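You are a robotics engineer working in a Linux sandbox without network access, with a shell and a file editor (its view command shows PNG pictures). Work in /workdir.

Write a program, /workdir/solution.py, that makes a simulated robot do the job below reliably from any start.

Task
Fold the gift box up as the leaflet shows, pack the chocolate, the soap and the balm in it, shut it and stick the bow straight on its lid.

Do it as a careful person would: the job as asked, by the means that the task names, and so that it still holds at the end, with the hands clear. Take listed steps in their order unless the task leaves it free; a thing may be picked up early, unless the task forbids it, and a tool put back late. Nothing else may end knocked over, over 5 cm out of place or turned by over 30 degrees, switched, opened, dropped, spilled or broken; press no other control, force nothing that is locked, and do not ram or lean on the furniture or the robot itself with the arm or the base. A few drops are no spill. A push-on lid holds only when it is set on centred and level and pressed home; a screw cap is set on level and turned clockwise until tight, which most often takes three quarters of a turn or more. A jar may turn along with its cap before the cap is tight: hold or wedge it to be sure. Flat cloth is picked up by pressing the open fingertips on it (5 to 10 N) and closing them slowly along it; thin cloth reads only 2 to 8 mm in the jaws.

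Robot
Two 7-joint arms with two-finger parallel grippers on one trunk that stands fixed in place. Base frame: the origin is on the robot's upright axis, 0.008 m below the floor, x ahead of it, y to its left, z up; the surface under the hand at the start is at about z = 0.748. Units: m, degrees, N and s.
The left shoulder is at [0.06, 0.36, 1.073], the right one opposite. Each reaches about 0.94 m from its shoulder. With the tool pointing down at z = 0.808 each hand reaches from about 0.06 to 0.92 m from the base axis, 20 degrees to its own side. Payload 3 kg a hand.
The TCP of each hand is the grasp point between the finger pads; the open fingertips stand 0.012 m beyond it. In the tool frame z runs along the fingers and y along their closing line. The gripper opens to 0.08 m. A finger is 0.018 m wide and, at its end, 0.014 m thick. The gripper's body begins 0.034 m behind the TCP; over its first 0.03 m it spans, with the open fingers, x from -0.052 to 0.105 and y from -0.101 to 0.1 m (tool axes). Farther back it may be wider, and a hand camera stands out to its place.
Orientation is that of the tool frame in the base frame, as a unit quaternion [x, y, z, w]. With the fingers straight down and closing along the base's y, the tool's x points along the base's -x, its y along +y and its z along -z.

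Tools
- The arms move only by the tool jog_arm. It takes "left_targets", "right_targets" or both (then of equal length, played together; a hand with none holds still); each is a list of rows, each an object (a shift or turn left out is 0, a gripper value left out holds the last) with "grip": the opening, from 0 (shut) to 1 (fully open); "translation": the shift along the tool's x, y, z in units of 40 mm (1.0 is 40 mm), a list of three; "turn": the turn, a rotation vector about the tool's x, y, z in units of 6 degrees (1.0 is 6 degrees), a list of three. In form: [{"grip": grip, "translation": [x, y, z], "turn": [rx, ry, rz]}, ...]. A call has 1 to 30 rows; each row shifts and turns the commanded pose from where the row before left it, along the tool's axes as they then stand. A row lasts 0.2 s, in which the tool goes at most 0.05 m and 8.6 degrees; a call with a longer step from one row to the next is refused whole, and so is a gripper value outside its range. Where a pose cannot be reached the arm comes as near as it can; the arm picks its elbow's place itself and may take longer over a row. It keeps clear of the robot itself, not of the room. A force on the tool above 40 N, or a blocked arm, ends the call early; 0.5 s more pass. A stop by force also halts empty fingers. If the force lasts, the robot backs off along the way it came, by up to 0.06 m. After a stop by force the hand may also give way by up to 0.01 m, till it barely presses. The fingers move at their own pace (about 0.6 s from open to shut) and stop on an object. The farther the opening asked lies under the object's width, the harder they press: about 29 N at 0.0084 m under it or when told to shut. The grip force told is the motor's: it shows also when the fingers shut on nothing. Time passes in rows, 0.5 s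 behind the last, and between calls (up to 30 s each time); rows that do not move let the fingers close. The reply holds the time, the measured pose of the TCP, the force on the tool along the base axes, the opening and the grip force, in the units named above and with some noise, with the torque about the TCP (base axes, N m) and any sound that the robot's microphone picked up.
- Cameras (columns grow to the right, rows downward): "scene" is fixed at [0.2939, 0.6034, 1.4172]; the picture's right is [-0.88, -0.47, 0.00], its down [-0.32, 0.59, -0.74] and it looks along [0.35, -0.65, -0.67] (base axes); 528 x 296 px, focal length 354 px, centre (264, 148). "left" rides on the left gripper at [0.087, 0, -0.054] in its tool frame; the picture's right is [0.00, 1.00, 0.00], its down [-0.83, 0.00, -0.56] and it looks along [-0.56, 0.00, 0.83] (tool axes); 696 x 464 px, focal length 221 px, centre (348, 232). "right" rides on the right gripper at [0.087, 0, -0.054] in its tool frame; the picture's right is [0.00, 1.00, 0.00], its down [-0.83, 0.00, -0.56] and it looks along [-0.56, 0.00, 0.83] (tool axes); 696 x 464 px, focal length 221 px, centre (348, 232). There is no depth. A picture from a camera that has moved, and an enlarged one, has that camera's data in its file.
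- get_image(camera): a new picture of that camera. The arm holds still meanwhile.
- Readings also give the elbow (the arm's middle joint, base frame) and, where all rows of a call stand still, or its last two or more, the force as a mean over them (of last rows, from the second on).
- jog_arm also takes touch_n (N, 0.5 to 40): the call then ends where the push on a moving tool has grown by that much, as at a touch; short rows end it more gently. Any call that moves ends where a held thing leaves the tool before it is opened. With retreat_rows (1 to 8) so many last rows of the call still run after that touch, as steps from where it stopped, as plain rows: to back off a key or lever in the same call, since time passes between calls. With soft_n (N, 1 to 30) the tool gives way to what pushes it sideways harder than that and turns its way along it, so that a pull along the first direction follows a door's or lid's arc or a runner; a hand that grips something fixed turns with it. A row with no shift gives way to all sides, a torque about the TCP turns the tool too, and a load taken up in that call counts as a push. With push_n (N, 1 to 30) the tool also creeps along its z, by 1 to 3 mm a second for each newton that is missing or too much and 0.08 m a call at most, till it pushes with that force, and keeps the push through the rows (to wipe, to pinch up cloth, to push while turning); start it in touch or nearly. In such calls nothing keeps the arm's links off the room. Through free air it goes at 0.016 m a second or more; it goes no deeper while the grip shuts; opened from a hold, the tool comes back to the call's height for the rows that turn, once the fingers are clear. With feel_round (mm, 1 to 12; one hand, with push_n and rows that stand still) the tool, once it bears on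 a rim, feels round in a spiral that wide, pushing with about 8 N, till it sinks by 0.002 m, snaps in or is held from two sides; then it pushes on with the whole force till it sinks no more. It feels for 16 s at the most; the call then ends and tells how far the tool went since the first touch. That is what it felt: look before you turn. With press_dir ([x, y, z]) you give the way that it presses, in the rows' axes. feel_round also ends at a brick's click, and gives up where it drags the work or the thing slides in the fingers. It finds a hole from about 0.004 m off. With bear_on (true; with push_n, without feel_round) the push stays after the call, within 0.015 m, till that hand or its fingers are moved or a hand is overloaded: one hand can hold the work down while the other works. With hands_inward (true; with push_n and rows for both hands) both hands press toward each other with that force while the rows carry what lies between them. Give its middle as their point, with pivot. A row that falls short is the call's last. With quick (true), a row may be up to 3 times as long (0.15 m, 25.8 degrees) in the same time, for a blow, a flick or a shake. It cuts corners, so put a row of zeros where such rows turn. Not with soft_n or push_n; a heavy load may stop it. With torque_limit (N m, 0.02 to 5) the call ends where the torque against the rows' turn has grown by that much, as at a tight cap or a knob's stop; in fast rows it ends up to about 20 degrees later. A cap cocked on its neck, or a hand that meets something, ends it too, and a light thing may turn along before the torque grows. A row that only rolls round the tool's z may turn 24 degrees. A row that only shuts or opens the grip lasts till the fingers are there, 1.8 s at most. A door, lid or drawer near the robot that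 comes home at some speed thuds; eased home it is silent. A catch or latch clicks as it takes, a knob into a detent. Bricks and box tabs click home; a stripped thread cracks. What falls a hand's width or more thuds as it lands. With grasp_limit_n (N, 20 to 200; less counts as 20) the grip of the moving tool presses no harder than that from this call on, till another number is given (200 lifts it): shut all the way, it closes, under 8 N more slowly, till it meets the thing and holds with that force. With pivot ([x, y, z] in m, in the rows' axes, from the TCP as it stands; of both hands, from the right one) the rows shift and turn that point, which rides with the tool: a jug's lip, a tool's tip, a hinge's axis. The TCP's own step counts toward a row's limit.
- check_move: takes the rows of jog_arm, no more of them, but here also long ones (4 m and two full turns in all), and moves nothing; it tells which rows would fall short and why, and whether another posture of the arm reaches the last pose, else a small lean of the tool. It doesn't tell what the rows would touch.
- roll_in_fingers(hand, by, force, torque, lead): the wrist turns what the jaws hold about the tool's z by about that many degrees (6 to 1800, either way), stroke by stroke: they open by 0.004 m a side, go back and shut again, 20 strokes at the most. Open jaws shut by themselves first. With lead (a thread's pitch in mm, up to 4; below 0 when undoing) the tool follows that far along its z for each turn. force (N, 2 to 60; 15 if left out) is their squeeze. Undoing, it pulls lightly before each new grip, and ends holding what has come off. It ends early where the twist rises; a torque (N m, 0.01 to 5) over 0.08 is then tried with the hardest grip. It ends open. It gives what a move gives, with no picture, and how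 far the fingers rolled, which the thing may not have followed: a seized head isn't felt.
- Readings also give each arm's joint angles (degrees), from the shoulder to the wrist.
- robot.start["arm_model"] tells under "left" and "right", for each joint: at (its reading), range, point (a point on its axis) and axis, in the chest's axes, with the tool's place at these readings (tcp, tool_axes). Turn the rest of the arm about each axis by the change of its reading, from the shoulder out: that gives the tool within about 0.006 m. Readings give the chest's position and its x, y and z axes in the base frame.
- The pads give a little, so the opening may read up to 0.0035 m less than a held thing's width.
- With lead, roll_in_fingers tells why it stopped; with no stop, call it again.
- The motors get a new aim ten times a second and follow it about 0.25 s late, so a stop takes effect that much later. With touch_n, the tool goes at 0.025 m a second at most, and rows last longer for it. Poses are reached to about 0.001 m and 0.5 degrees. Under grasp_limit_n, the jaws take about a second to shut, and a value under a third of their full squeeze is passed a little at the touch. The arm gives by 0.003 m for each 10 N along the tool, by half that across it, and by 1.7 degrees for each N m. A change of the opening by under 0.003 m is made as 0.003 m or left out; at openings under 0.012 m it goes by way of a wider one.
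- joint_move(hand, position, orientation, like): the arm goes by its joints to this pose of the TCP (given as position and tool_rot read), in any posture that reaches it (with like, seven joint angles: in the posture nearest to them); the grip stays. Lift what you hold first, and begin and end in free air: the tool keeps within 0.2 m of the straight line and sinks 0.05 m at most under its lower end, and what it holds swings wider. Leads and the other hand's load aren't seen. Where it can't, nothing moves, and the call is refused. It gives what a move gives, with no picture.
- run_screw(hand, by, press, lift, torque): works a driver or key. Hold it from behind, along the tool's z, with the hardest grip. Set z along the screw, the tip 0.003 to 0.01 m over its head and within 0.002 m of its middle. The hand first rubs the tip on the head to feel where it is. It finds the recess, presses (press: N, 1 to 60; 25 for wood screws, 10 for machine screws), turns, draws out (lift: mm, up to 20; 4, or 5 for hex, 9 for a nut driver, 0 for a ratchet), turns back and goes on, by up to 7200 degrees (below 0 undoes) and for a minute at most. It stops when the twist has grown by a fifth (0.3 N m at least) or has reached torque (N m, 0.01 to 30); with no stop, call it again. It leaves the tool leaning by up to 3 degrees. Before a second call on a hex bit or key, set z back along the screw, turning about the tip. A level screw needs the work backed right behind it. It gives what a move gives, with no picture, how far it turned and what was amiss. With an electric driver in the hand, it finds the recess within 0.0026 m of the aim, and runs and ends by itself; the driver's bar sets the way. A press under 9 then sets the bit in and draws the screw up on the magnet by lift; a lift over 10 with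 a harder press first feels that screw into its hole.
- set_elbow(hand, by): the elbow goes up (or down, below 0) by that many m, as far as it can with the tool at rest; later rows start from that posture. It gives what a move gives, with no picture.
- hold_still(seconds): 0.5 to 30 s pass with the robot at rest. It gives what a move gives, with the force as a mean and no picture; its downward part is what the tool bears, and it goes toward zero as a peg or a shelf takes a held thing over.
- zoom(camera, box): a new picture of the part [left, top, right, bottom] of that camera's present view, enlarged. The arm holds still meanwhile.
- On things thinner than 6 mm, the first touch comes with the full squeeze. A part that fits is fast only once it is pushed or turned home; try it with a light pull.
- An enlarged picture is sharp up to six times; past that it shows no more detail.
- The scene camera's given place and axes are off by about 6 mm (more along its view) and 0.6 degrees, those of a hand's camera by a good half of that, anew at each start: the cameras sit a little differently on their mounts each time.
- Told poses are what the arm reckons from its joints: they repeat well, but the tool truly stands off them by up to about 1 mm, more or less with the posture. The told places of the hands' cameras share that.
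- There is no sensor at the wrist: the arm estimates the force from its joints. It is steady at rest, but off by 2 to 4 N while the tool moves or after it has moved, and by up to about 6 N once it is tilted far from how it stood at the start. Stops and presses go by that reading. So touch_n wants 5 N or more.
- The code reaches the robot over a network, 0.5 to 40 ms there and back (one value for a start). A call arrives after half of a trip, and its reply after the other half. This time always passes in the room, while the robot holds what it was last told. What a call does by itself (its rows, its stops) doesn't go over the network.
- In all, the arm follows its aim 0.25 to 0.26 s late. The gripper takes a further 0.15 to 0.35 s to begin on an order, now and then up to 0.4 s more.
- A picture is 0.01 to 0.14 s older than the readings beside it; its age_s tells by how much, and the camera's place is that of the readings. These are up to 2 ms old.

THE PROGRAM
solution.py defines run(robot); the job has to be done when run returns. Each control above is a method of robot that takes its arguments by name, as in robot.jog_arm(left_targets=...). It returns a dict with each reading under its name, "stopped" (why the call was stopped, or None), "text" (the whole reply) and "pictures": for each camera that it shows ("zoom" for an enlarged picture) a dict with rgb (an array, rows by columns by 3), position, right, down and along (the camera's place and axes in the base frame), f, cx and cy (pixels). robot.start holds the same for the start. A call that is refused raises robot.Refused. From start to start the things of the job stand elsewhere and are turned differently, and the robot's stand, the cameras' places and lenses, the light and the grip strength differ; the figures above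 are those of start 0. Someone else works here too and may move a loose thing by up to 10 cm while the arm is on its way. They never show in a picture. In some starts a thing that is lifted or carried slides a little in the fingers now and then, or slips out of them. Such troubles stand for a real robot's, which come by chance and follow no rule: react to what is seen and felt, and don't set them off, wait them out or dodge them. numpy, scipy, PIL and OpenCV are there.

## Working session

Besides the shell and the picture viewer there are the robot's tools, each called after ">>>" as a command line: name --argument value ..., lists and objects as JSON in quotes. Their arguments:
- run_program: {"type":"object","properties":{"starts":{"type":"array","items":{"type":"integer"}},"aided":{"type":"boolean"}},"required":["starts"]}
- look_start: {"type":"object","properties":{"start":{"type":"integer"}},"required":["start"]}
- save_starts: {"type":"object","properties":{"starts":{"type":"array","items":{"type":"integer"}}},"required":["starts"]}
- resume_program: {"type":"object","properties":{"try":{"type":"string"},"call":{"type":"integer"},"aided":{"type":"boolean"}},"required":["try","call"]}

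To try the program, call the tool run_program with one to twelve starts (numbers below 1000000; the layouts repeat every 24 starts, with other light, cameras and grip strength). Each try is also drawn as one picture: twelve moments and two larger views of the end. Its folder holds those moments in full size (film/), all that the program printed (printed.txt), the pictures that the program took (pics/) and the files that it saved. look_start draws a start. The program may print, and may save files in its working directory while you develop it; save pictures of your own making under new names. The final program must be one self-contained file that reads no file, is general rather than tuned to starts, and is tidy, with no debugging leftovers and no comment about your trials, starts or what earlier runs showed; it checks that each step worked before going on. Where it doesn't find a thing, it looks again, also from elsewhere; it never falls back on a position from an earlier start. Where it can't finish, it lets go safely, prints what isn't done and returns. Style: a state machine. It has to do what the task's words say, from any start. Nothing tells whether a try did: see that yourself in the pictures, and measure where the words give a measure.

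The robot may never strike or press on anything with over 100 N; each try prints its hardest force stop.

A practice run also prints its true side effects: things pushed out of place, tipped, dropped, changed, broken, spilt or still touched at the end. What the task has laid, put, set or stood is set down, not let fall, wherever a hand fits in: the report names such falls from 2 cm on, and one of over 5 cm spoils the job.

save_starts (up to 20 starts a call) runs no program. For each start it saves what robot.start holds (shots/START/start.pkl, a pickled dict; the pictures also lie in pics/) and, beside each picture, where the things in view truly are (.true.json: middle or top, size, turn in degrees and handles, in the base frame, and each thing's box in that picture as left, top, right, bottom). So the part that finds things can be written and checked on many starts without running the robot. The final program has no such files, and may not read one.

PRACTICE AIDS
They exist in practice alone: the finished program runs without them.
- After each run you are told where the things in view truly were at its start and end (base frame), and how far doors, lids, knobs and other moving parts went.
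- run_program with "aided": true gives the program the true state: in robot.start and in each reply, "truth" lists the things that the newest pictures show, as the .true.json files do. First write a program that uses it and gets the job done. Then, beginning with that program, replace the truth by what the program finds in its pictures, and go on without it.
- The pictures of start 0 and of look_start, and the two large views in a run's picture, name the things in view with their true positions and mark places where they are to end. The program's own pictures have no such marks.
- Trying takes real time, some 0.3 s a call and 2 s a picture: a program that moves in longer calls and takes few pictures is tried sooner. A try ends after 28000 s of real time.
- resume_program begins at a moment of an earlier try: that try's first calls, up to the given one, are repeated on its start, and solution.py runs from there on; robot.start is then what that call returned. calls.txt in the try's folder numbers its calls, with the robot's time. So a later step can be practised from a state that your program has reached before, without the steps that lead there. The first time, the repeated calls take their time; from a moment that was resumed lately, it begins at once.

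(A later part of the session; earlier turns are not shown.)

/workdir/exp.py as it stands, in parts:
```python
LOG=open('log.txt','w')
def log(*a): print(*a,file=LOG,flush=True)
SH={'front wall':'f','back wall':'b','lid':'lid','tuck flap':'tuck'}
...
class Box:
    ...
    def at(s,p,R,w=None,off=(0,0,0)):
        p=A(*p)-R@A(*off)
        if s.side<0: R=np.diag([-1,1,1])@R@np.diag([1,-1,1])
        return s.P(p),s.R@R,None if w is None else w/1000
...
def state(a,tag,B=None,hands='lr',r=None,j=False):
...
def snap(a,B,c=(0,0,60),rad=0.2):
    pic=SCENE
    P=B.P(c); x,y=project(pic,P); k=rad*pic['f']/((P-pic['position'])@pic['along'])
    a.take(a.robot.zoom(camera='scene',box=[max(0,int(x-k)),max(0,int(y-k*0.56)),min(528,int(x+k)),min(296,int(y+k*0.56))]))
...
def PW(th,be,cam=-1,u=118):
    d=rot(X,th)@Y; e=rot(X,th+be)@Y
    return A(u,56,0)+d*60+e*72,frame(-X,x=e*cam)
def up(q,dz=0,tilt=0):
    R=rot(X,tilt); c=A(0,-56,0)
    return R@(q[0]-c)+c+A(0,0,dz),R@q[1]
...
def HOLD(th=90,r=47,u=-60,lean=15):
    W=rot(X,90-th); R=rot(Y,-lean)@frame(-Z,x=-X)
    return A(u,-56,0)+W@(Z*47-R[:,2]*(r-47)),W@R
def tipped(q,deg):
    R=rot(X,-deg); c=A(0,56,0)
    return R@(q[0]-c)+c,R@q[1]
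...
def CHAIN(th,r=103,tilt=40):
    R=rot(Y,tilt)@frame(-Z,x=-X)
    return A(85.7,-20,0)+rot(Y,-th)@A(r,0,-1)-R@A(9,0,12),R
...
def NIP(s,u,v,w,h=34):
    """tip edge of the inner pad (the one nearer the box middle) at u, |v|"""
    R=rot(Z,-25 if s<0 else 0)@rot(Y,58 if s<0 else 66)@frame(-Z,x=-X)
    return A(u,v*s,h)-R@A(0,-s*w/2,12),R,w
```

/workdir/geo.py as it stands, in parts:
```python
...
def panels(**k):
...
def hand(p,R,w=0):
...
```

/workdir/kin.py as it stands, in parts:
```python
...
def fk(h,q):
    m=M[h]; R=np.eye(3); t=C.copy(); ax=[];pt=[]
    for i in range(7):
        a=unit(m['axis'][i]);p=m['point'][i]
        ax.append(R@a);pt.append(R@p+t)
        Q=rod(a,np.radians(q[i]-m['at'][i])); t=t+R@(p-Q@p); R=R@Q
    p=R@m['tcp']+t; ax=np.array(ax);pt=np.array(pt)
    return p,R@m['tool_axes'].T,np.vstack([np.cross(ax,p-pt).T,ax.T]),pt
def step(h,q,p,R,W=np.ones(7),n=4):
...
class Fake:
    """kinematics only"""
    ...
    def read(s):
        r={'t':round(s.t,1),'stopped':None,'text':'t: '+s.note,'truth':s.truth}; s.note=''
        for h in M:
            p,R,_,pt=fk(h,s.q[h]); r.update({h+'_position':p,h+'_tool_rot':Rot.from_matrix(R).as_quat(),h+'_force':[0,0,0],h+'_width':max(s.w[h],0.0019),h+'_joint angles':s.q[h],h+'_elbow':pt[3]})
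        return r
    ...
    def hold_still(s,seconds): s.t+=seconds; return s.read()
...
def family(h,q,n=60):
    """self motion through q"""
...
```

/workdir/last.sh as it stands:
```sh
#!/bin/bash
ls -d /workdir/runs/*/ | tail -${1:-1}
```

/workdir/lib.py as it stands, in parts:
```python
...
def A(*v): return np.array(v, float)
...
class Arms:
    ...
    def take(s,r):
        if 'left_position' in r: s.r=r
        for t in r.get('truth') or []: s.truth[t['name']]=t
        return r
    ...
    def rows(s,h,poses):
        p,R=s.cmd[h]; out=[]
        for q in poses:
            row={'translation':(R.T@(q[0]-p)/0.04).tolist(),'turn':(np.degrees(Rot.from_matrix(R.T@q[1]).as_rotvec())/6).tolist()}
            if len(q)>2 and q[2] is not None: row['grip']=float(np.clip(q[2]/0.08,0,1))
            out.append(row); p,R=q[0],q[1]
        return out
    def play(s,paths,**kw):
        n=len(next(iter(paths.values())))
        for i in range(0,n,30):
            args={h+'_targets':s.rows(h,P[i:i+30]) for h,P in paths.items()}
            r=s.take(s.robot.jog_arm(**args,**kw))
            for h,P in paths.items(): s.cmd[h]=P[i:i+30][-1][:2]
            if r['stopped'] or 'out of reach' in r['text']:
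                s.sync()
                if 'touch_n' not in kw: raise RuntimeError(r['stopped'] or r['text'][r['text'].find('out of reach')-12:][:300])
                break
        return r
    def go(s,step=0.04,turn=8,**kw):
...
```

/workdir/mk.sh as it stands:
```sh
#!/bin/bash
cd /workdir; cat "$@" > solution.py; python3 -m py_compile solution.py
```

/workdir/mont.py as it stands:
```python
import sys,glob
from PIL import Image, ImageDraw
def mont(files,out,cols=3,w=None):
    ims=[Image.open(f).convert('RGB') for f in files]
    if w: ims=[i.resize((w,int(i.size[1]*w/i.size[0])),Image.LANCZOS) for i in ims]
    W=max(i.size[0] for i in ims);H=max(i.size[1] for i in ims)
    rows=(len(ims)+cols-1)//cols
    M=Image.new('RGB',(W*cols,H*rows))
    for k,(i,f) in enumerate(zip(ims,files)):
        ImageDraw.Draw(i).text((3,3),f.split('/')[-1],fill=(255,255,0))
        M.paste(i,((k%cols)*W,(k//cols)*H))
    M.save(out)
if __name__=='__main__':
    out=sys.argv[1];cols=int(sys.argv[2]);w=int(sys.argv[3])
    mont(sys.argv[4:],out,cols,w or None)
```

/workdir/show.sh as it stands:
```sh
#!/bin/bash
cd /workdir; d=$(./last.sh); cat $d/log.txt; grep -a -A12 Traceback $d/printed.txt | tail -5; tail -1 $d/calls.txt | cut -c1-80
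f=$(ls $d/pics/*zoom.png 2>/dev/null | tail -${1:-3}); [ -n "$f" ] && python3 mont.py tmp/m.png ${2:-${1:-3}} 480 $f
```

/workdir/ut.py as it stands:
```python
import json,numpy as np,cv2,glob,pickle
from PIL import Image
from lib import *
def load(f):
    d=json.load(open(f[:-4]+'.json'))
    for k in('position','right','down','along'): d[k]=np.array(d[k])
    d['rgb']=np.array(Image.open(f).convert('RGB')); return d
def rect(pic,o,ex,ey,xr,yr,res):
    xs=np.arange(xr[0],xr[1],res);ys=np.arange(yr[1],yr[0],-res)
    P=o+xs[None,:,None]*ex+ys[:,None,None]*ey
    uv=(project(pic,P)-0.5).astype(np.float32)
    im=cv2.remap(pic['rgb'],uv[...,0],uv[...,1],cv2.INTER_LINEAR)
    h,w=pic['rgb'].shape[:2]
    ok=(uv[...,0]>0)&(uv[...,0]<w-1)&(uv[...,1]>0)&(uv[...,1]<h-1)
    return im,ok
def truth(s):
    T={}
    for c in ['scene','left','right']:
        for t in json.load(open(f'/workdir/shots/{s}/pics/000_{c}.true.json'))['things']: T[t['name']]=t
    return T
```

>>> resume_program --try "024_start19" --call 35 --aided true

```text
start 19: the program ran to its end; ended at 94 s after 11 calls; force stops 0; side effects: gift box front is still touched; picture: runs/030_start19/film.png
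truly, at the start (base frame, m): gift box middle [0.6, 0.074, 0.739], turned -84.0 degrees; chocolate middle [0.636, -0.328, 0.754], turned -71.0 degrees; gift box inside top [0.604, 0.075, 0.74], turned -84.0 degrees; soap middle [0.594, -0.251, 0.755], turned -71.0 degrees; balm middle [0.684, -0.221, 0.754], turned -71.0 degrees; bow middle [0.779, -0.266, 0.757], turned -71.0 degrees; gift box front wall middle [0.515, 0.065, 0.739], turned to 0.0 degrees (shut 90.0, open 0.0); gift box left front ear middle [0.505, 0.173, 0.739], turned to -0.0 degrees (shut 90.0, open 0.0); gift box left outer wall middle [0.588, 0.19, 0.739], turned to -0.0 degrees (shut 90.0, open 0.0); gift box left wall top middle [0.584, 0.222, 0.739], turned to 0.0 degrees (shut 90.0, open 0.0); gift box back wall middle [0.686, 0.083, 0.739], turned to -0.0 degrees (shut 90.0, open 0.0); gift box right front ear middle [0.528, -0.042, 0.739], turned to -0.0 degrees (shut 90.0, open 0.0); gift box left inner wall middle [0.581, 0.254, 0.739], turned to 0.0 degrees (shut 90.0, open 0.0); gift box left back ear middle [0.673, 0.191, 0.739], turned to 0.0 degrees (shut 90.0, open 0.0); gift box right outer wall middle [0.612, -0.041, 0.739], turned to -0.0 degrees (shut 90.0, open 0.0); gift box right wall top middle [0.616, -0.073, 0.739], turned to 0.0 degrees (shut 90.0, open 0.0)
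truly, at the end (base frame, m): gift box middle [0.559, 0.067, 0.739], turned -89.0 degrees; chocolate middle [0.636, -0.328, 0.754], turned -71.0 degrees; gift box inside top [0.563, 0.067, 0.74], turned -89.0 degrees; soap middle [0.594, -0.251, 0.755], turned -71.0 degrees; balm middle [0.684, -0.221, 0.754], turned -71.0 degrees; bow middle [0.779, -0.266, 0.757], turned -71.0 degrees; gift box left front ear middle [0.501, 0.174, 0.768], turned to -0.0 degrees (shut 90.0, open 0.0); gift box front wall middle [0.503, 0.066, 0.769], turned to 90.1 degrees (shut 90.0, open 0.0); gift box right wall top middle [0.561, -0.081, 0.739], turned to 0.4 degrees (shut 90.0, open 0.0); gift box right back ear middle [0.604, -0.018, 0.774], turned to 83.5 degrees (shut 90.0, open 0.0); gift box right inner wall middle [0.562, -0.113, 0.739], turned to 0.2 degrees (shut 90.0, open 0.0); gift box right outer wall middle [0.561, -0.049, 0.739], turned to 0.0 degrees (shut 90.0, open 0.0); gift box left outer wall middle [0.557, 0.183, 0.739], turned to 0.3 degrees (shut 90.0, open 0.0); gift box right front ear middle [0.529, -0.021, 0.767], turned to 79.5 degrees (shut 90.0, open 0.0); gift box right lid wing middle [0.68, -0.031, 0.833], turned to 0.4 degrees (shut 90.0, open 0.0); gift box left wall top middle [0.556, 0.216, 0.739], turned to -0.0 degrees (shut 90.0, open 0.0)
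truly, parts that move: gift box front wall turns from 90 (shut) to 0 (open) degrees: 0 at the start, 0 to 100.4 on the way, 90.1 at the end; gift box left front ear turns from 90 (shut) to 0 (open) degrees: -0 at the start, -0 to -0 on the way, -0 at the end; gift box left outer wall turns from 90 (shut) to 0 (open) degrees: -0 at the start, -0 to 0.5 on the way, 0.3 at the end; gift box left wall top turns from 90 (shut) to 0 (open) degrees: 0 at the start, 0 to 0 on the way, -0 at the end; gift box back wall turns from 90 (shut) to 0 (open) degrees: -0 at the start, -0 to 92.1 on the way, 88.6 at the end; gift box right front ear turns from 90 (shut) to 0 (open) degrees: -0 at the start, -0 to 136.3 on the way, 79.5 at the end; gift box left inner wall turns from 90 (shut) to 0 (open) degrees: 0 at the start, 0 to 0 on the way, 0 at the end; gift box left back ear turns from 90 (shut) to 0 (open) degrees: 0 at the start, -0.2 to 0 on the way, -0.2 at the end
```

```bash
cd /workdir && ./show.sh 1
```

```text
fe 77.2 b=67 f=90 rfe=136 | 0,0,0 y0 t0 L[-59.0,-56.0,43.4]F[-1,-2,1]w1.9 R[80.8,-28.1,43.8]F[2,-1,2]w0.0
ear1 80.1  | 0,0,0 y0 t0 R[133.3,94.2,41.9]F[-1,-1,-2]w0.0
be 82.0 b=92 f=92 rbe=69 rfe=80 | -1,-4,0 y-1 t0 R[104.9,56.6,40.5]F[9,6,1]w30.7
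be 83.2 b=84 f=90 rbe=115 | 0,0,0 y0 t0 R[87.7,49.6,39.2]F[1,-3,-1]w25.9
be 84.4 b=90 lid=-25 rbe=139 | -1,0,0 y0 t0 R[76.9,47.8,39.5]F[4,-1,-1]w20.2
be 85.6 rbe=142 | 0,0,0 y0 t0 R[77.1,49.1,39.5]F[3,-2,0]w18.4
off 94.0 b=68 rbe=84 | 0,0,0 y0 t0 R[151.3,46.4,39.4]F[-1,-2,-1]w24.3
46 94.0 s zoom
```

```bash
cd /workdir
cat > t1.py <<'E'
def run(robot):
    a=Arms(robot); B=Box(A(0.559,0.067,0.739),-89)
    H=lambda t,z=-4:B.at(*up(HOLD(t,u=-59),z),0)
    a.go(left=[H(80),H(70),H(60)],right=[B.at(*NIP(1,180,34,60)),B.at(*PW(68,-27,u=180),60),B.at(*PW(68,-27),60)])
    a.go(right=B.at(*PW(68,-27),0)); state(a,'pinch',B)
    a.go(right=[B.at(*PW(*k),0) for k in((80,-20),(86,0),(88,15),(88,30))]); a.take(robot.hold_still(seconds=3)); state(a,'fwd',B,'r')
    a.go(right=[B.at(*PW(*k),0) for k in((88,15),(85,3))]); a.go(right=B.at(*PW(85,3),70)); state(a,'open',B,'r')
    R=CHAIN(0)[1]
    a.go(right=B.at(*PW(85,3,u=180),70)); state(a,'off',B,'')
    a.go(left=[H(75),H(90,-2)],right=[B.at(*up(PW(85,3,u=200),0),0),B.at((225,-30,75),R,0,(9,0,12))]); state(a,'off',B,'')
    a.go(left=[B.at(*tipped(HOLD(90,u=-59),22),0)]*3,right=[B.at((225,-30,75),R,0,(9,0,12)),B.at((222,-30,24),R,0,(9,0,12)),B.at((204,-30,24),R,0,(9,0,12))]); state(a,'under',B,'')
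    a.go(left=H(90),right=B.at(*CHAIN(20),0),turn=5); state(a,'scoop',B,'')
    for t in(40,60,80,100):
        a.go(right=[B.at(*CHAIN(t),0) for t in (t-10,t)]); state(a,'up',B,'')
    snap(a,B,(60,0,40),0.15)
E
./mk.sh lib.py exp.py t1.py
```

```text
(no output)
```

>>> resume_program --try "030_start19" --call 45 --aided true

```text
start 19: the program crashed; ended at 97 s after 1 calls; force stops 1, the hardest at 45 N; side effects: gift box front is still touched; picture: runs/031_start19/film.png
truly, at the start (base frame, m): gift box middle [0.6, 0.074, 0.739], turned -84.0 degrees; chocolate middle [0.636, -0.328, 0.754], turned -71.0 degrees; gift box inside top [0.604, 0.075, 0.74], turned -84.0 degrees; soap middle [0.594, -0.251, 0.755], turned -71.0 degrees; balm middle [0.684, -0.221, 0.754], turned -71.0 degrees; bow middle [0.779, -0.266, 0.757], turned -71.0 degrees; gift box front wall middle [0.515, 0.065, 0.739], turned to 0.0 degrees (shut 90.0, open 0.0); gift box left front ear middle [0.505, 0.173, 0.739], turned to -0.0 degrees (shut 90.0, open 0.0); gift box left outer wall middle [0.588, 0.19, 0.739], turned to -0.0 degrees (shut 90.0, open 0.0); gift box left wall top middle [0.584, 0.222, 0.739], turned to 0.0 degrees (shut 90.0, open 0.0); gift box back wall middle [0.686, 0.083, 0.739], turned to -0.0 degrees (shut 90.0, open 0.0); gift box right front ear middle [0.528, -0.042, 0.739], turned to -0.0 degrees (shut 90.0, open 0.0); gift box left inner wall middle [0.581, 0.254, 0.739], turned to 0.0 degrees (shut 90.0, open 0.0); gift box left back ear middle [0.673, 0.191, 0.739], turned to 0.0 degrees (shut 90.0, open 0.0); gift box right outer wall middle [0.612, -0.041, 0.739], turned to -0.0 degrees (shut 90.0, open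 0.0); gift box right wall top middle [0.616, -0.073, 0.739], turned to 0.0 degrees (shut 90.0, open 0.0)
truly, at the end (base frame, m): gift box middle [0.559, 0.066, 0.739], turned -89.0 degrees; gift box inside top [0.563, 0.066, 0.74], turned -89.0 degrees; soap middle [0.669, -0.254, 0.755], turned -73.0 degrees; balm middle [0.73, -0.224, 0.754], turned -73.0 degrees; bow middle [0.822, -0.272, 0.757], turned -73.0 degrees; gift box left front ear middle [0.493, 0.173, 0.767], turned to -0.0 degrees (shut 90.0, open 0.0); gift box front wall middle [0.495, 0.065, 0.768], turned to 73.8 degrees (shut 90.0, open 0.0); gift box right lid wing middle [0.683, -0.031, 0.832], turned to 0.4 degrees (shut 90.0, open 0.0); gift box left outer wall middle [0.556, 0.182, 0.739], turned to 0.3 degrees (shut 90.0, open 0.0); gift box left wall top middle [0.555, 0.214, 0.74], turned to -0.0 degrees (shut 90.0, open 0.0); gift box right back ear middle [0.605, -0.019, 0.775], turned to 83.4 degrees (shut 90.0, open 0.0); gift box right inner wall middle [0.563, -0.114, 0.74], turned to 0.2 degrees (shut 90.0, open 0.0); gift box right wall top middle [0.562, -0.082, 0.74], turned to 0.4 degrees (shut 90.0, open 0.0); gift box left back ear middle [0.624, 0.176, 0.765], turned to -0.2 degrees (shut 90.0, open 0.0); gift box left inner wall middle [0.555, 0.246, 0.74], turned to 0.0 degrees (shut 90.0, open 0.0); gift box back wall middle [0.627, 0.068, 0.767], turned to 67.3 degrees (shut 90.0, open 0.0)
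truly, parts that move: gift box front wall turns from 90 (shut) to 0 (open) degrees: 0 at the start, 0 to 92 on the way, 73.8 at the end; gift box left front ear turns from 90 (shut) to 0 (open) degrees: -0 at the start, -0 to -0 on the way, -0 at the end; gift box left outer wall turns from 90 (shut) to 0 (open) degrees: -0 at the start, -0 to 0.3 on the way, 0.3 at the end; gift box left wall top turns from 90 (shut) to 0 (open) degrees: 0 at the start, 0 to 0 on the way, -0 at the end; gift box back wall turns from 90 (shut) to 0 (open) degrees: -0 at the start, -0 to 92.1 on the way, 67.3 at the end; gift box right front ear turns from 90 (shut) to 0 (open) degrees: -0 at the start, -0 to 136.3 on the way, 79.5 at the end; gift box left inner wall turns from 90 (shut) to 0 (open) degrees: 0 at the start, 0 to 0 on the way, 0 at the end; gift box left back ear turns from 90 (shut) to 0 (open) degrees: 0 at the start, -0.2 to 0 on the way, -0.2 at the end
Traceback (most recent call last):
  File "solution.py", line 147, in run
    a.go(left=[H(80),H(70),H(60)],right=[B.at(*NIP(1,180,34,60)),B.at(*PW(68,-27,u=180),60),B.at(*PW(68,-27),60)])
    ~~~~^^^^^^^^^^^^^^^^^^^^^^^^^^^^^^^^^^^^^^^^^^^^^^^^^^^^^^^^^^^^^^^^^^^^^^^^^^^^^^^^^^^^^^^^^^^^^^^^^^^^^^^^^^
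  File "solution.py", line 60, in go
    return s.play(paths,**kw)
           ~~~~~~^^^^^^^^^^^^
  File "solution.py", line 45, in play
    if 'touch_n' not in kw: raise RuntimeError(r['stopped'] or r['text'][r['text'].find('out of reach')-12:][:300])
                            ^^^^^^^^^^^^^^^^^^^^^^^^^^^^^^^^^^^^^^^^^^^^^^^^^^^^^^^^^^^^^^^^^^^^^^^^^^^^^^^^^^^^^^^
RuntimeError: stopped in row 13 (right hand): the force on the tool passed its limit at 45 N (the readings are from after the stop); the commanded pose is now the measured one
```

```bash
cd /workdir && ./show.sh 1
```

```text
  File "solution.py", line 60, in go
    return s.play(paths,**kw)
           ~~~~~~^^^^^^^^^^^^
  File "solution.py", line 45, in play
    if 'touch_n' not in kw: raise RuntimeError(r['stopped'] or r['text'][r['text'].find('out of reach')-12:][:300])
46 97.1 s jog_arm
```

```bash
cd /workdir && python3 - <<'E'
import pickle,numpy as np
ST=pickle.load(open('shots/19/start.pkl','rb'))
for k,v in ST['arm_model']['left'].items(): print(k,np.round(v,3).tolist())
print([k for k in ST])
E
sed -i 's/a.go(left=\[H(80),H(70),H(60)\].*/a.go(left=[H(80),H(70),H(60)],right=[B.at(*up(NIP(1,180,34,60)[:2],60),60),B.at(*PW(68,-27,1,u=180),60),B.at(*PW(68,-27,1),60)])/; s/PW(68,-27),0/PW(68,-27,1),0/; s/PW(\*k)/PW(*k,1)/g; s/PW(85,3/PW(85,3,1/g' t1.py
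cat >> exp.py <<'E'
import pickle
_take=Arms.take; _ST=[]
def _tk(s,r):
    if 'left_position' in r:
        _ST.append({k:v for k,v in r.items() if k not in('pictures','text')}); pickle.dump(_ST,open('states.pkl','wb'))
    return _take(s,r)
Arms.take=_tk
E
./mk.sh lib.py exp.py t1.py; cat t1.py | head -9
```

```text
at [21.1, 5.55, 6.81, 124.34, -0.89, 50.19, 28.39]
range [[-164.0, 164.0], [-99.0, 99.0], [-164.0, 164.0], [6.0, 174.0], [-164.0, 164.0], [-33.0, 179.0], [-209.0, 119.0]]
point [[0.06, 0.36, 0.0], [0.06, 0.36, 0.0], [0.088, 0.349, 0.314], [0.161, 0.31, 0.307], [0.467, 0.146, 0.124], [0.467, 0.146, 0.124], [0.545, 0.104, 0.017]]
axis [[0.0, 0.0, -1.0], [0.36, 0.933, 0.0], [-0.09, 0.035, -0.995], [0.468, 0.884, -0.012], [-0.675, 0.366, 0.641], [0.476, 0.879, 0.0], [0.0, -0.001, 1.0]]
def run(robot):
    a=Arms(robot); B=Box(A(0.559,0.067,0.739),-89)
    H=lambda t,z=-4:B.at(*up(HOLD(t,u=-59),z),0)
    a.go(left=[H(80),H(70),H(60)],right=[B.at(*up(NIP(1,180,34,60)[:2],60),60),B.at(*PW(68,-27,1,u=180),60),B.at(*PW(68,-27,1),60)])
    a.go(right=B.at(*PW(68,-27,1),0)); state(a,'pinch',B)
    a.go(right=[B.at(*PW(*k,1),0) for k in((80,-20),(86,0),(88,15),(88,30))]); a.take(robot.hold_still(seconds=3)); state(a,'fwd',B,'r')
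    a.go(right=[B.at(*PW(*k,1),0) for k in((88,15),(85,3))]); a.go(right=B.at(*PW(85,3,1),70)); state(a,'open',B,'r')
    R=CHAIN(0)[1]
    a.go(right=B.at(*PW(85,3,1,u=180),70)); state(a,'off',B,'')Traceback (most recent call last):
  File "<stdin>", line 3, in <module>
    return _wrapfunc(a, 'round', decimals=decimals, out=out)
    return _wrapit(obj, method, *args, **kwds)
    result = getattr(arr, method)(*args, **kwds)
numpy._core._exceptions._UFuncOutputCastingError: Cannot cast ufunc 'multiply' output from dtype('float64') to dtype('bool') with casting rule 'same_kind'
```

>>> resume_program --try "030_start19" --call 45 --aided true

```text
start 19: the program ran to its end; ended at 118 s after 15 calls; force stops 0; side effects: gift box front is still touched; gift box right inner is still touched; picture: runs/032_start19/film.png
truly, at the start (base frame, m): gift box middle [0.6, 0.074, 0.739], turned -84.0 degrees; chocolate middle [0.636, -0.328, 0.754], turned -71.0 degrees; gift box inside top [0.604, 0.075, 0.74], turned -84.0 degrees; soap middle [0.594, -0.251, 0.755], turned -71.0 degrees; balm middle [0.684, -0.221, 0.754], turned -71.0 degrees; bow middle [0.779, -0.266, 0.757], turned -71.0 degrees; gift box front wall middle [0.515, 0.065, 0.739], turned to 0.0 degrees (shut 90.0, open 0.0); gift box left front ear middle [0.505, 0.173, 0.739], turned to -0.0 degrees (shut 90.0, open 0.0); gift box left outer wall middle [0.588, 0.19, 0.739], turned to -0.0 degrees (shut 90.0, open 0.0); gift box left wall top middle [0.584, 0.222, 0.739], turned to 0.0 degrees (shut 90.0, open 0.0); gift box back wall middle [0.686, 0.083, 0.739], turned to -0.0 degrees (shut 90.0, open 0.0); gift box right front ear middle [0.528, -0.042, 0.739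], turned to -0.0 degrees (shut 90.0, open 0.0); gift box left inner wall middle [0.581, 0.254, 0.739], turned to 0.0 degrees (shut 90.0, open 0.0); gift box left back ear middle [0.673, 0.191, 0.739], turned to 0.0 degrees (shut 90.0, open 0.0); gift box right outer wall middle [0.612, -0.041, 0.739], turned to -0.0 degrees (shut 90.0, open 0.0); gift box right wall top middle [0.616, -0.073, 0.739], turned to 0.0 degrees (shut 90.0, open 0.0)
truly, at the end (base frame, m): gift box middle [0.56, 0.068, 0.739], turned -89.0 degrees; chocolate middle [0.636, -0.328, 0.754], turned -71.0 degrees; gift box inside top [0.564, 0.068, 0.74], turned -89.0 degrees; soap middle [0.594, -0.251, 0.755], turned -71.0 degrees; balm middle [0.684, -0.221, 0.754], turned -71.0 degrees; bow middle [0.779, -0.266, 0.757], turned -71.0 degrees; gift box right inner wall middle [0.562, -0.004, 0.83], turned to 11.2 degrees (shut 90.0, open 0.0); gift box left front ear middle [0.501, 0.175, 0.767], turned to -0.0 degrees (shut 90.0, open 0.0); gift box front wall middle [0.504, 0.067, 0.768], turned to 89.4 degrees (shut 90.0, open 0.0); gift box right front ear middle [0.53, -0.016, 0.767], turned to 90.1 degrees (shut 90.0, open 0.0); gift box right outer wall middle [0.562, -0.018, 0.769], turned to 90.4 degrees (shut 90.0, open 0.0); gift box left outer wall middle [0.557, 0.184, 0.739], turned to 0.3 degrees (shut 90.0, open 0.0); gift box right back ear middle [0.608, -0.014, 0.775], turned to 91.3 degrees (shut 90.0, open 0.0); gift box left wall top middle [0.557, 0.216, 0.739], turned to -0.0 degrees (shut 90.0, open 0.0); gift box right lid wing middle [0.666, -0.03, 0.845], turned to 0.9 degrees (shut 90.0, open 0.0); gift box left back ear middle [0.626, 0.178, 0.764], turned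 to -0.2 degrees (shut 90.0, open 0.0)
truly, parts that move: gift box front wall turns from 90 (shut) to 0 (open) degrees: 0 at the start, 0 to 90.1 on the way, 89.4 at the end; gift box left front ear turns from 90 (shut) to 0 (open) degrees: -0 at the start, -0 to -0 on the way, -0 at the end; gift box left outer wall turns from 90 (shut) to 0 (open) degrees: -0 at the start, -0 to 0.6 on the way, 0.3 at the end; gift box left wall top turns from 90 (shut) to 0 (open) degrees: 0 at the start, 0 to 0 on the way, -0 at the end; gift box back wall turns from 90 (shut) to 0 (open) degrees: -0 at the start, -0 to 73.8 on the way, 64 at the end; gift box right front ear turns from 90 (shut) to 0 (open) degrees: -0 at the start, -0 to 90.1 on the way, 90.1 at the end; gift box left inner wall turns from 90 (shut) to 0 (open) degrees: 0 at the start, 0 to 0 on the way, 0 at the end; gift box left back ear turns from 90 (shut) to 0 (open) degrees: 0 at the start, -0.2 to 0 on the way, -0.2 at the end
```

```bash
cd /workdir && ./show.sh 1
```

```text
pinch 98.4 b=66 f=60 lid=-26 rbe=83 rfe=80 | -1,-2,0 y0 t0 L[-59.0,-80.1,37.0]F[0,-1,3]w1.9 R[117.7,133.3,103.3]F[1,-1,-1]w1.9
fwd 104.9 b=88 lid=30 | -2,-1,0 y1 t0 R[117.5,24.6,124.3]F[0,-3,-1]w1.8
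open 108.2 b=74 lid=5 | -1,-2,0 y1 t0 R[117.7,64.5,132.3]F[0,-2,0]w69.8
off 109.1  | -1,-2,0 y0 t0 
off 111.5 b=72 f=89 | -1,0,1 y0 t1 
under 113.2 b=65 | -1,4,23 y0 t24 
scoop 114.8 ri=10 ro=16 | -1,1,0 y1 t0 
up 115.7 ri=13 ro=29 | -1,2,0 y0 t0 
up 116.6 rfe=87 ri=7 ro=54 | -1,1,0 y0 t0 
up 117.5 ro=75 | -1,1,0 y0 t0 
up 118.4 rbe=91 rfe=90 ri=11 ro=90 | -1,1,0 y0 t0 
60 118.4 s zoom
```

View /workdir/tmp/all.png

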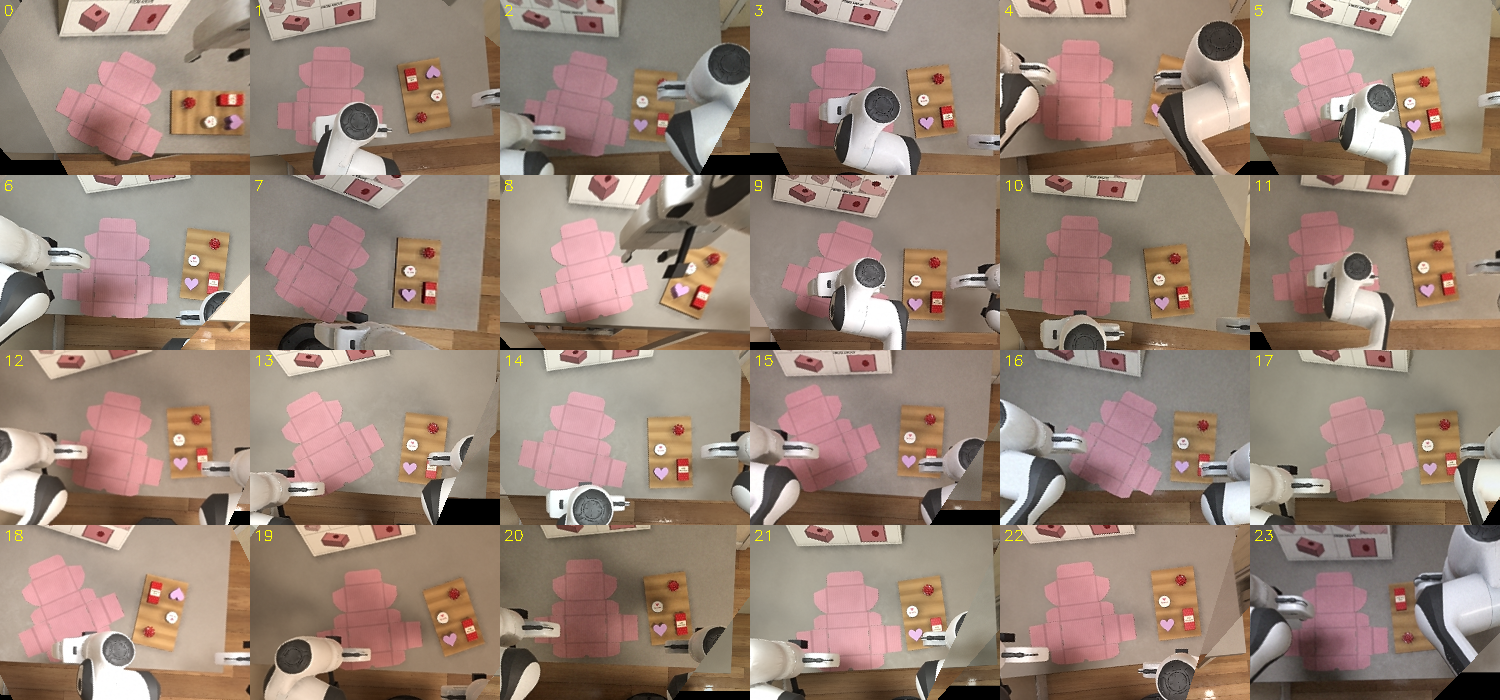

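```bash
cd /workdir
python3 - <<'E'
from ut import *
for s in range(24):
    T=truth(s); b=T.get('gift board')
    print(s,np.round(T['gift box']['centre'][:2],2),int(T['gift box']['yaw']),b and (np.round(b['centre'][:2],2).tolist(),int(b['yaw'])),max([(round(T[n]['centre'][1],2),round(T[n]['centre'][0],2),n) for n in('chocolate','soap','balm','bow') if n in T]),[n for n in T if not n.startswith('gift') and n not in('chocolate','soap','balm','bow')])
E
```

```text
0 [0.56 0.12] -117 ([0.59, -0.26], -2) (-0.18, 0.62, 'bow') []
1 [0.58 0.23] -92 ([0.67, -0.15], 100) (-0.09, 0.73, 'chocolate') []
2 [0.56 0.26] -102 None (-0.0, 0.55, 'soap') []
3 [0.59 0.19] -92 None (-0.13, 0.66, 'balm') []
4 [0.58 0.23] -92 None (-0.08, 0.58, 'soap') []
5 [0.63 0.2 ] -72 None (-0.09, 0.65, 'balm') []
6 [0.6  0.09] -93 None (-0.22, 0.61, 'soap') []
7 [0.61 0.29] -119 ([0.65, -0.11], -94) (-0.06, 0.57, 'soap') []
8 [0.59 0.18] -76 None (-0.14, 0.56, 'soap') []
9 [0.59 0.2 ] -109 ([0.62, -0.15], -92) (-0.1, 0.54, 'soap') []
10 [0.6  0.24] -92 ([0.63, -0.12], -83) (-0.08, 0.63, 'balm') []
11 [0.61 0.25] -84 None (-0.13, 0.66, 'balm') []
12 [0.6  0.13] -102 None (-0.15, 0.68, 'balm') []
13 [0.63 0.23] -62 ([0.67, -0.13], -96) (-0.08, 0.59, 'soap') []
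14 [0.6  0.27] -103 ([0.64, -0.12], -89) (-0.07, 0.65, 'balm') []
15 [0.63 0.25] -68 ([0.68, -0.12], -93) (-0.07, 0.6, 'soap') []
16 [0.62 0.12] -118 ([0.67, -0.21], -94) (-0.17, 0.68, 'balm') []
17 [0.58 0.1 ] -75 ([0.66, -0.2], -85) (-0.16, 0.67, 'balm') []
18 [0.65 0.25] -67 ([0.7, -0.1], 77) (-0.05, 0.62, 'bow') []
19 [0.6  0.07] -84 None (-0.22, 0.68, 'balm') []
20 [0.62 0.21] -89 ([0.7, -0.12], -83) (-0.08, 0.71, 'balm') []
21 [0.58 0.16] -86 ([0.69, -0.14], -82) (-0.1, 0.7, 'balm') []
22 [0.62 0.23] -83 ([0.74, -0.15], -83) (-0.1, 0.75, 'balm') []
23 [0.59 0.22] -89 None (-0.05, 0.76, 'chocolate') []
```

```bash
cd /workdir && cat > dry.py <<'E'
"""dry.py RUN T | START : kinematic run of solution.py with clearance warnings (uses ex() notes for the box's shape)"""
import sys,pickle,os,inspect,numpy as np
from lib import *
import kin,geo
from scipy.spatial import ConvexHull
def near(h,p,R,like):
    q=np.clip(A(*like),kin.LIM[:,0]+1,kin.LIM[:,1]-1); p0,R0=kin.fk(h,q)[:2]; rv=Rot.from_matrix(R0.T@R).as_rotvec()
    for f in np.linspace(0.1,1,10): q,e=kin.step(h,q,p0+(p-p0)*f,R0@Rot.from_rotvec(rv*f).as_matrix(),n=8)
    F=kin.family(h,q,25); return F[np.argmin(((F-like)**2).sum(1))],e
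def seg(a,b,c,d):
    s=np.linspace(0,1,12)[:,None]; return np.linalg.norm((a+(b-a)*s)[:,None]-(c+(d-c)*s)[None],axis=2).min()
class Dry(kin.Fake):
    B=None; k={}; geom=True; out=print; lim=5; jlim=8
    def note_(s,B,**k):
        s.B=B; s.k={**s.k,**k}; s.P=geo.S(geo.panels(**{n:v for n,v in s.k.items() if v is not None})) if s.geom and not s.k.get('off') else {}
    def joint_move(s,hand,position,orientation,like=None):
        s.c[hand]=(A(*position),Rot.from_quat(orientation).as_matrix()); s.q[hand],e=near(hand,*s.c[hand],like)
        s.W={}; s.check([hand]); s.report('JM SHORT' if e>0.002 else ''); s.t+=3; return s.read()
    def jog_arm(s,**k):
        hs=[h for h in kin.M if k.get(h+'_targets')]; n=len(k[hs[0]+'_targets']); s.W={}; note=''
        for i in range(n):
            for h in hs:
                r=k[h+'_targets'][i]; assert np.linalg.norm(r['translation'])<=1.25 and (np.linalg.norm(r['turn'])<=8.6/6 or np.linalg.norm(r['turn'][:2])<1e-6),r
            note=kin.Fake.jog_arm(s,**{h+'_targets':k[h+'_targets'][i:i+1] for h in hs})['text'][4:] or note; s.t-=0.5; s.check(hs,i)
        s.t+=0.5; s.report(note); return s.read()
    def check(s,hs,i=0):
        def w(n,d):
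            if d<s.W.get(n,(1e9,))[0]: s.W[n]=(d,i)
        for h in hs:
            m=np.minimum(s.q[h]-kin.LIM[:,0],kin.LIM[:,1]-s.q[h])
            for j in np.where(m<s.jlim)[0]: w(f'{h[0]}J{j+1}',m[j])
        pt={h:kin.fk(h,s.q[h])[3] for h in kin.M}
        L={h:[(pt[h][3],pt[h][4]),(pt[h][4],s.c[h][0]-s.c[h][1][:,2]*0.21),(s.c[h][0]-s.c[h][1][:,2]*0.26,s.c[h][0]-s.c[h][1][:,2]*0.17)] for h in kin.M}
        d=min(seg(*x,*y) for x in L['left'] for y in L['right'])*1000-115
        if d<10: w('arms',d)
        if s.B is None: return
        B=s.B
        for h in hs:
            d=(pt[h][4][2]-B.o[2])*1000-60
            if d<35 and (B.R.T@(pt[h][4]-B.o))[1]>-0.14: w(h[0]+'.wrist5/table',d)
        if not s.geom: return
        H={h:geo.hand(B.R.T@(s.c[h][0]-B.o)*1000,B.R.T@s.c[h][1],s.w[h]*1000) for h in kin.M}
        O={'o.'+n:geo.hs(q) for n,q in H['left' if hs[-1]=='right' else 'right'].items()} if np.linalg.norm(s.c['left'][0]-s.c['right'][0])<0.3 else {}
        for h in hs:
            for n,q in H[h].items():
                fin=n[0]=='f'; on=q[q[:,1]>-100]
                if len(on) and on[:,2].min()<(0 if fin else 12 if on[np.argmin(on[:,2]),0]<250 else 36): w(f'{h[0]}.{n}/table',on[:,2].min())
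                lo,hi=q.min(0)-s.lim,q.max(0)+s.lim; e=None
                for m,p in {**s.P,**(O if h==hs[-1] else {})}.items():
                    if fin and m in s.k.get('touch','').split(): continue
                    p=p[((p>lo)&(p<hi)).all(1)]
                    if len(p):
                        e=ConvexHull(q).equations if e is None else e
                        d=(p@e[:,:3].T+e[:,3]).max(1).min()
                        if d<(2 if fin else s.lim): w(f'{h[0]}.{n[:2] if fin else n}/{m}',d)
    def report(s,note):
        if s.W or note:
            ln=[f.lineno for f in inspect.stack(0) if f.filename=='solution.py' and f.lineno>s.first]
            s.out(f'L{ln[0]-s.first if ln else 0}',note,' '.join(f'{n}:{d:.0f}@{i}' for n,(d,i) in s.W.items()))
def load():
    src=open('/workdir/solution.py').read(); G={}; os.chdir('/workdir/tmp'); exec(compile(src,'solution.py','exec'),G)
    Dry.first=src[:src.index('#JOB')].count('\n'); return G
def start(a):
    if len(a)==2:
        import glob
        L=pickle.load(open(glob.glob(f'/workdir/runs/{a[0]}*/states.pkl')[0],'rb')); L=[r for r in L if r['t']<=float(a[1])+0.05]
        return L[-1],list({t['name']:t for r in L for t in r.get('truth') or []}.values())
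    import ut
    return pickle.load(open(f'/workdir/shots/{a[0]}/start.pkl','rb')),list(ut.truth(int(a[0])).values())
if __name__=='__main__':
    G=load(); R=Dry(*start(sys.argv[1:])); G['ex']=R.note_
    G['state']=lambda a,tag,*x,j=False,**k:j and print(' ',tag,*[np.round(R.q[h]).astype(int).tolist() for h in kin.M])
    G['run'](R); print('t',round(R.t))
E
python3 - <<'E'
s=open('/workdir/exp.py').read()
s=s.replace("def log(*a)","def ex(*a,**k): pass\ndef log(*a)",1)
open('/workdir/exp.py','w').write(s)
E
sed -n '/^def run/,$p' runs/019_start19/solution.py; cat runs/019_start19/log.txt | cut -c1-220; python3 - <<'E'
import pickle,numpy as np
for s in range(24):
    S=pickle.load(open(f'/workdir/shots/{s}/start.pkl','rb'))
    print(s,np.round(S['left_position'],2),np.round(S['right_position'],2),np.round(S['left_tool_rot'],1)[:2],S['chest position'],np.round(S['pictures']['scene']['position'],2),int(S['pictures']['scene']['f']),int(S['pictures']['left']['f']),S['pictures']['left']['rgb'].shape[:2]) if s%2 else 0
E
```

```text
def run(robot):
    a=Arms(robot); B=Box.of(a.truth['gift box'])
    D=frame(-Z,x=-Y)
    sp=lambda B,s,z:B.at((s*147,70,z),D,0,(0,0,12))
    a.go(left=sp(B,-1,100),right=sp(B,1,100),step=0.048); a.go(left=sp(B,-1,6),right=sp(B,1,6))
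    zt={}
    for s,h in HAND.items():
        a.go(**{h:sp(B,s,-6)},step=0.002,touch_n=6); zt[s]=B.loc(a.pose(h)[0])[2]-12; state(a,'touch',B,h[0])
    G=B.moved(0,-56.5,-8)
    path=[B.moved(0,-58*k,-8*k) for k in np.linspace(0,1,9)]
    a.go(left=[sp(b,-1,zt[-1]-0.7) for b in path],right=[sp(b,1,zt[1]-0.7) for b in path]); state(a,'pushed',G)
    a.go(left=sp(B.moved(0,-50,-8),-1,60),right=sp(B.moved(0,-50,-8),1,60))
    B=Box.of(a.truth['gift box']); log(B.o,B.yaw)
    a.go(left=[B.at(*up(PF(60,0,110),60),50),B.at(*PF(15,68,100),50)],right=[B.at((200,100,200),frame(-Z-X,x=-Y),60),B.at(*up(PW(0,0,u=190),140),60)]); state(a,'pre',B,j=True)
    a.go(left=B.at(*PF(15,68),50),step=0.02); state(a,'in',B,'l')
    a.go(left=B.at(*PF(15,68),0)); state(a,'pinch',B,'l')
    a.go(left=B.at(*up(PF(15,68),170),0),step=0.03); state(a,'lift',B,'l',j=True)
    log({k:a.truth[k] for k in a.truth if 'right lid' in k})
    snap(a,B,rad=0.35)
touch 6.2  | -1,0,0 y0 t0 R[147.0,69.8,13.7]F[1,0,1]w0.0 TOUCH
touch 8.0  | -1,0,0 y0 t0 L[-146.3,70.0,12.8]F[-2,-2,2]w0.0 TOUCH
pushed 10.3  | -1,16,0 y3 t0 L[-147.0,68.3,12.7]F[-1,-1,2]w0.0 R[146.9,68.8,13.4]F[1,3,2]w0.0
[0.56  0.069 0.739] -89.0
pre 16.1  | 0,0,0 y0 t0 L[67.0,-151.8,24.9]F[2,-1,-2]w50.4J[62,38,2,134,-114,73,82] R[189.7,188.8,139.8]F[-1,-2,-2]w59.8J[-31,74,52,80,46,61,-38]
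in 17.2  | 0,0,0 y0 t0 L[66.2,-102.3,11.3]F[4,0,-1]w50.4
pinch 19.3 f=14 | 1,1,0 y0 t0 L[66.8,-103.2,11.1]F[4,-1,0]w1.8
lift 21.0 f=-4 | 1,-2,150 y0 t19 L[66.7,-102.5,181.0]F[2,0,-2]w1.8J[58,13,-1,141,-114,62,66]
{'gift box right lid wing': {'name': 'gift box right lid wing', 'centre': [0.722, -0.028, 0.832], 'handles': [[0.734, -0.049, 0.828]], 'moves': 'turns', 'axis': [-0.94, -0.02, 0.33], 'pivot': [0.72, -0.006, 0.832], 'now'
1 [0.49 0.18 1.  ] [ 0.57 -0.24  1.04] [0. 1.] [0.0, 0.0, 1.073] [0.44 0.24 1.73] 358 220 (464, 696)
3 [0.59 0.21 1.  ] [ 0.52 -0.18  1.06] [0. 1.] [0.0001, -0.0001, 1.073] [0.54 0.37 1.75] 312 220 (464, 696)
5 [0.56 0.22 0.99] [ 0.59 -0.24  1.04] [0. 1.] [0.0, 0.0001, 1.0731] [0.41 0.51 2.01] 406 220 (464, 696)
7 [0.52 0.32 0.98] [ 0.58 -0.17  1.03] [0. 1.] [-0.0001, 0.0, 1.073] [0.7  0.67 1.6 ] 293 220 (464, 696)
9 [0.55 0.27 1.03] [ 0.57 -0.18  0.98] [0. 1.] [-0.0002, -0.0001, 1.073] [0.39 0.54 2.03] 406 220 (464, 696)
11 [0.58 0.25 0.98] [ 0.6  -0.21  1.05] [0. 1.] [0.0, 0.0, 1.0732] [0.43 0.45 2.08] 402 220 (464, 696)
13 [0.53 0.23 1.01] [ 0.61 -0.26  0.99] [0. 1.] [0.0, 0.0001, 1.0729] [ 0.57 -0.18  1.78] 331 220 (464, 696)
15 [0.6  0.27 1.01] [ 0.56 -0.2   0.97] [0. 1.] [0.0002, -0.0002, 1.0731] [ 0.5  -0.08  1.74] 307 220 (464, 696)
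17 [0.5  0.19 1.06] [ 0.6  -0.36  0.98] [0. 1.] [0.0001, -0.0001, 1.073] [ 0.49 -0.18  1.79] 274 220 (464, 696)
19 [0.54 0.1  0.99] [ 0.44 -0.3   1.04] [0. 1.] [0.0002, -0.0001, 1.0729] [ 0.56 -0.16  1.78] 291 220 (464, 696)
21 [0.51 0.18 1.02] [ 0.56 -0.25  0.99] [0. 1.] [-0.0, -0.0001, 1.0732] [ 0.52 -0.17  1.71] 337 220 (464, 696)
23 [0.61 0.27 1.01] [ 0.63 -0.2   1.05] [0. 1.] [-0.0, -0.0001, 1.0729] [ 0.38 -0.09  1.66] 287 220 (464, 696)
```

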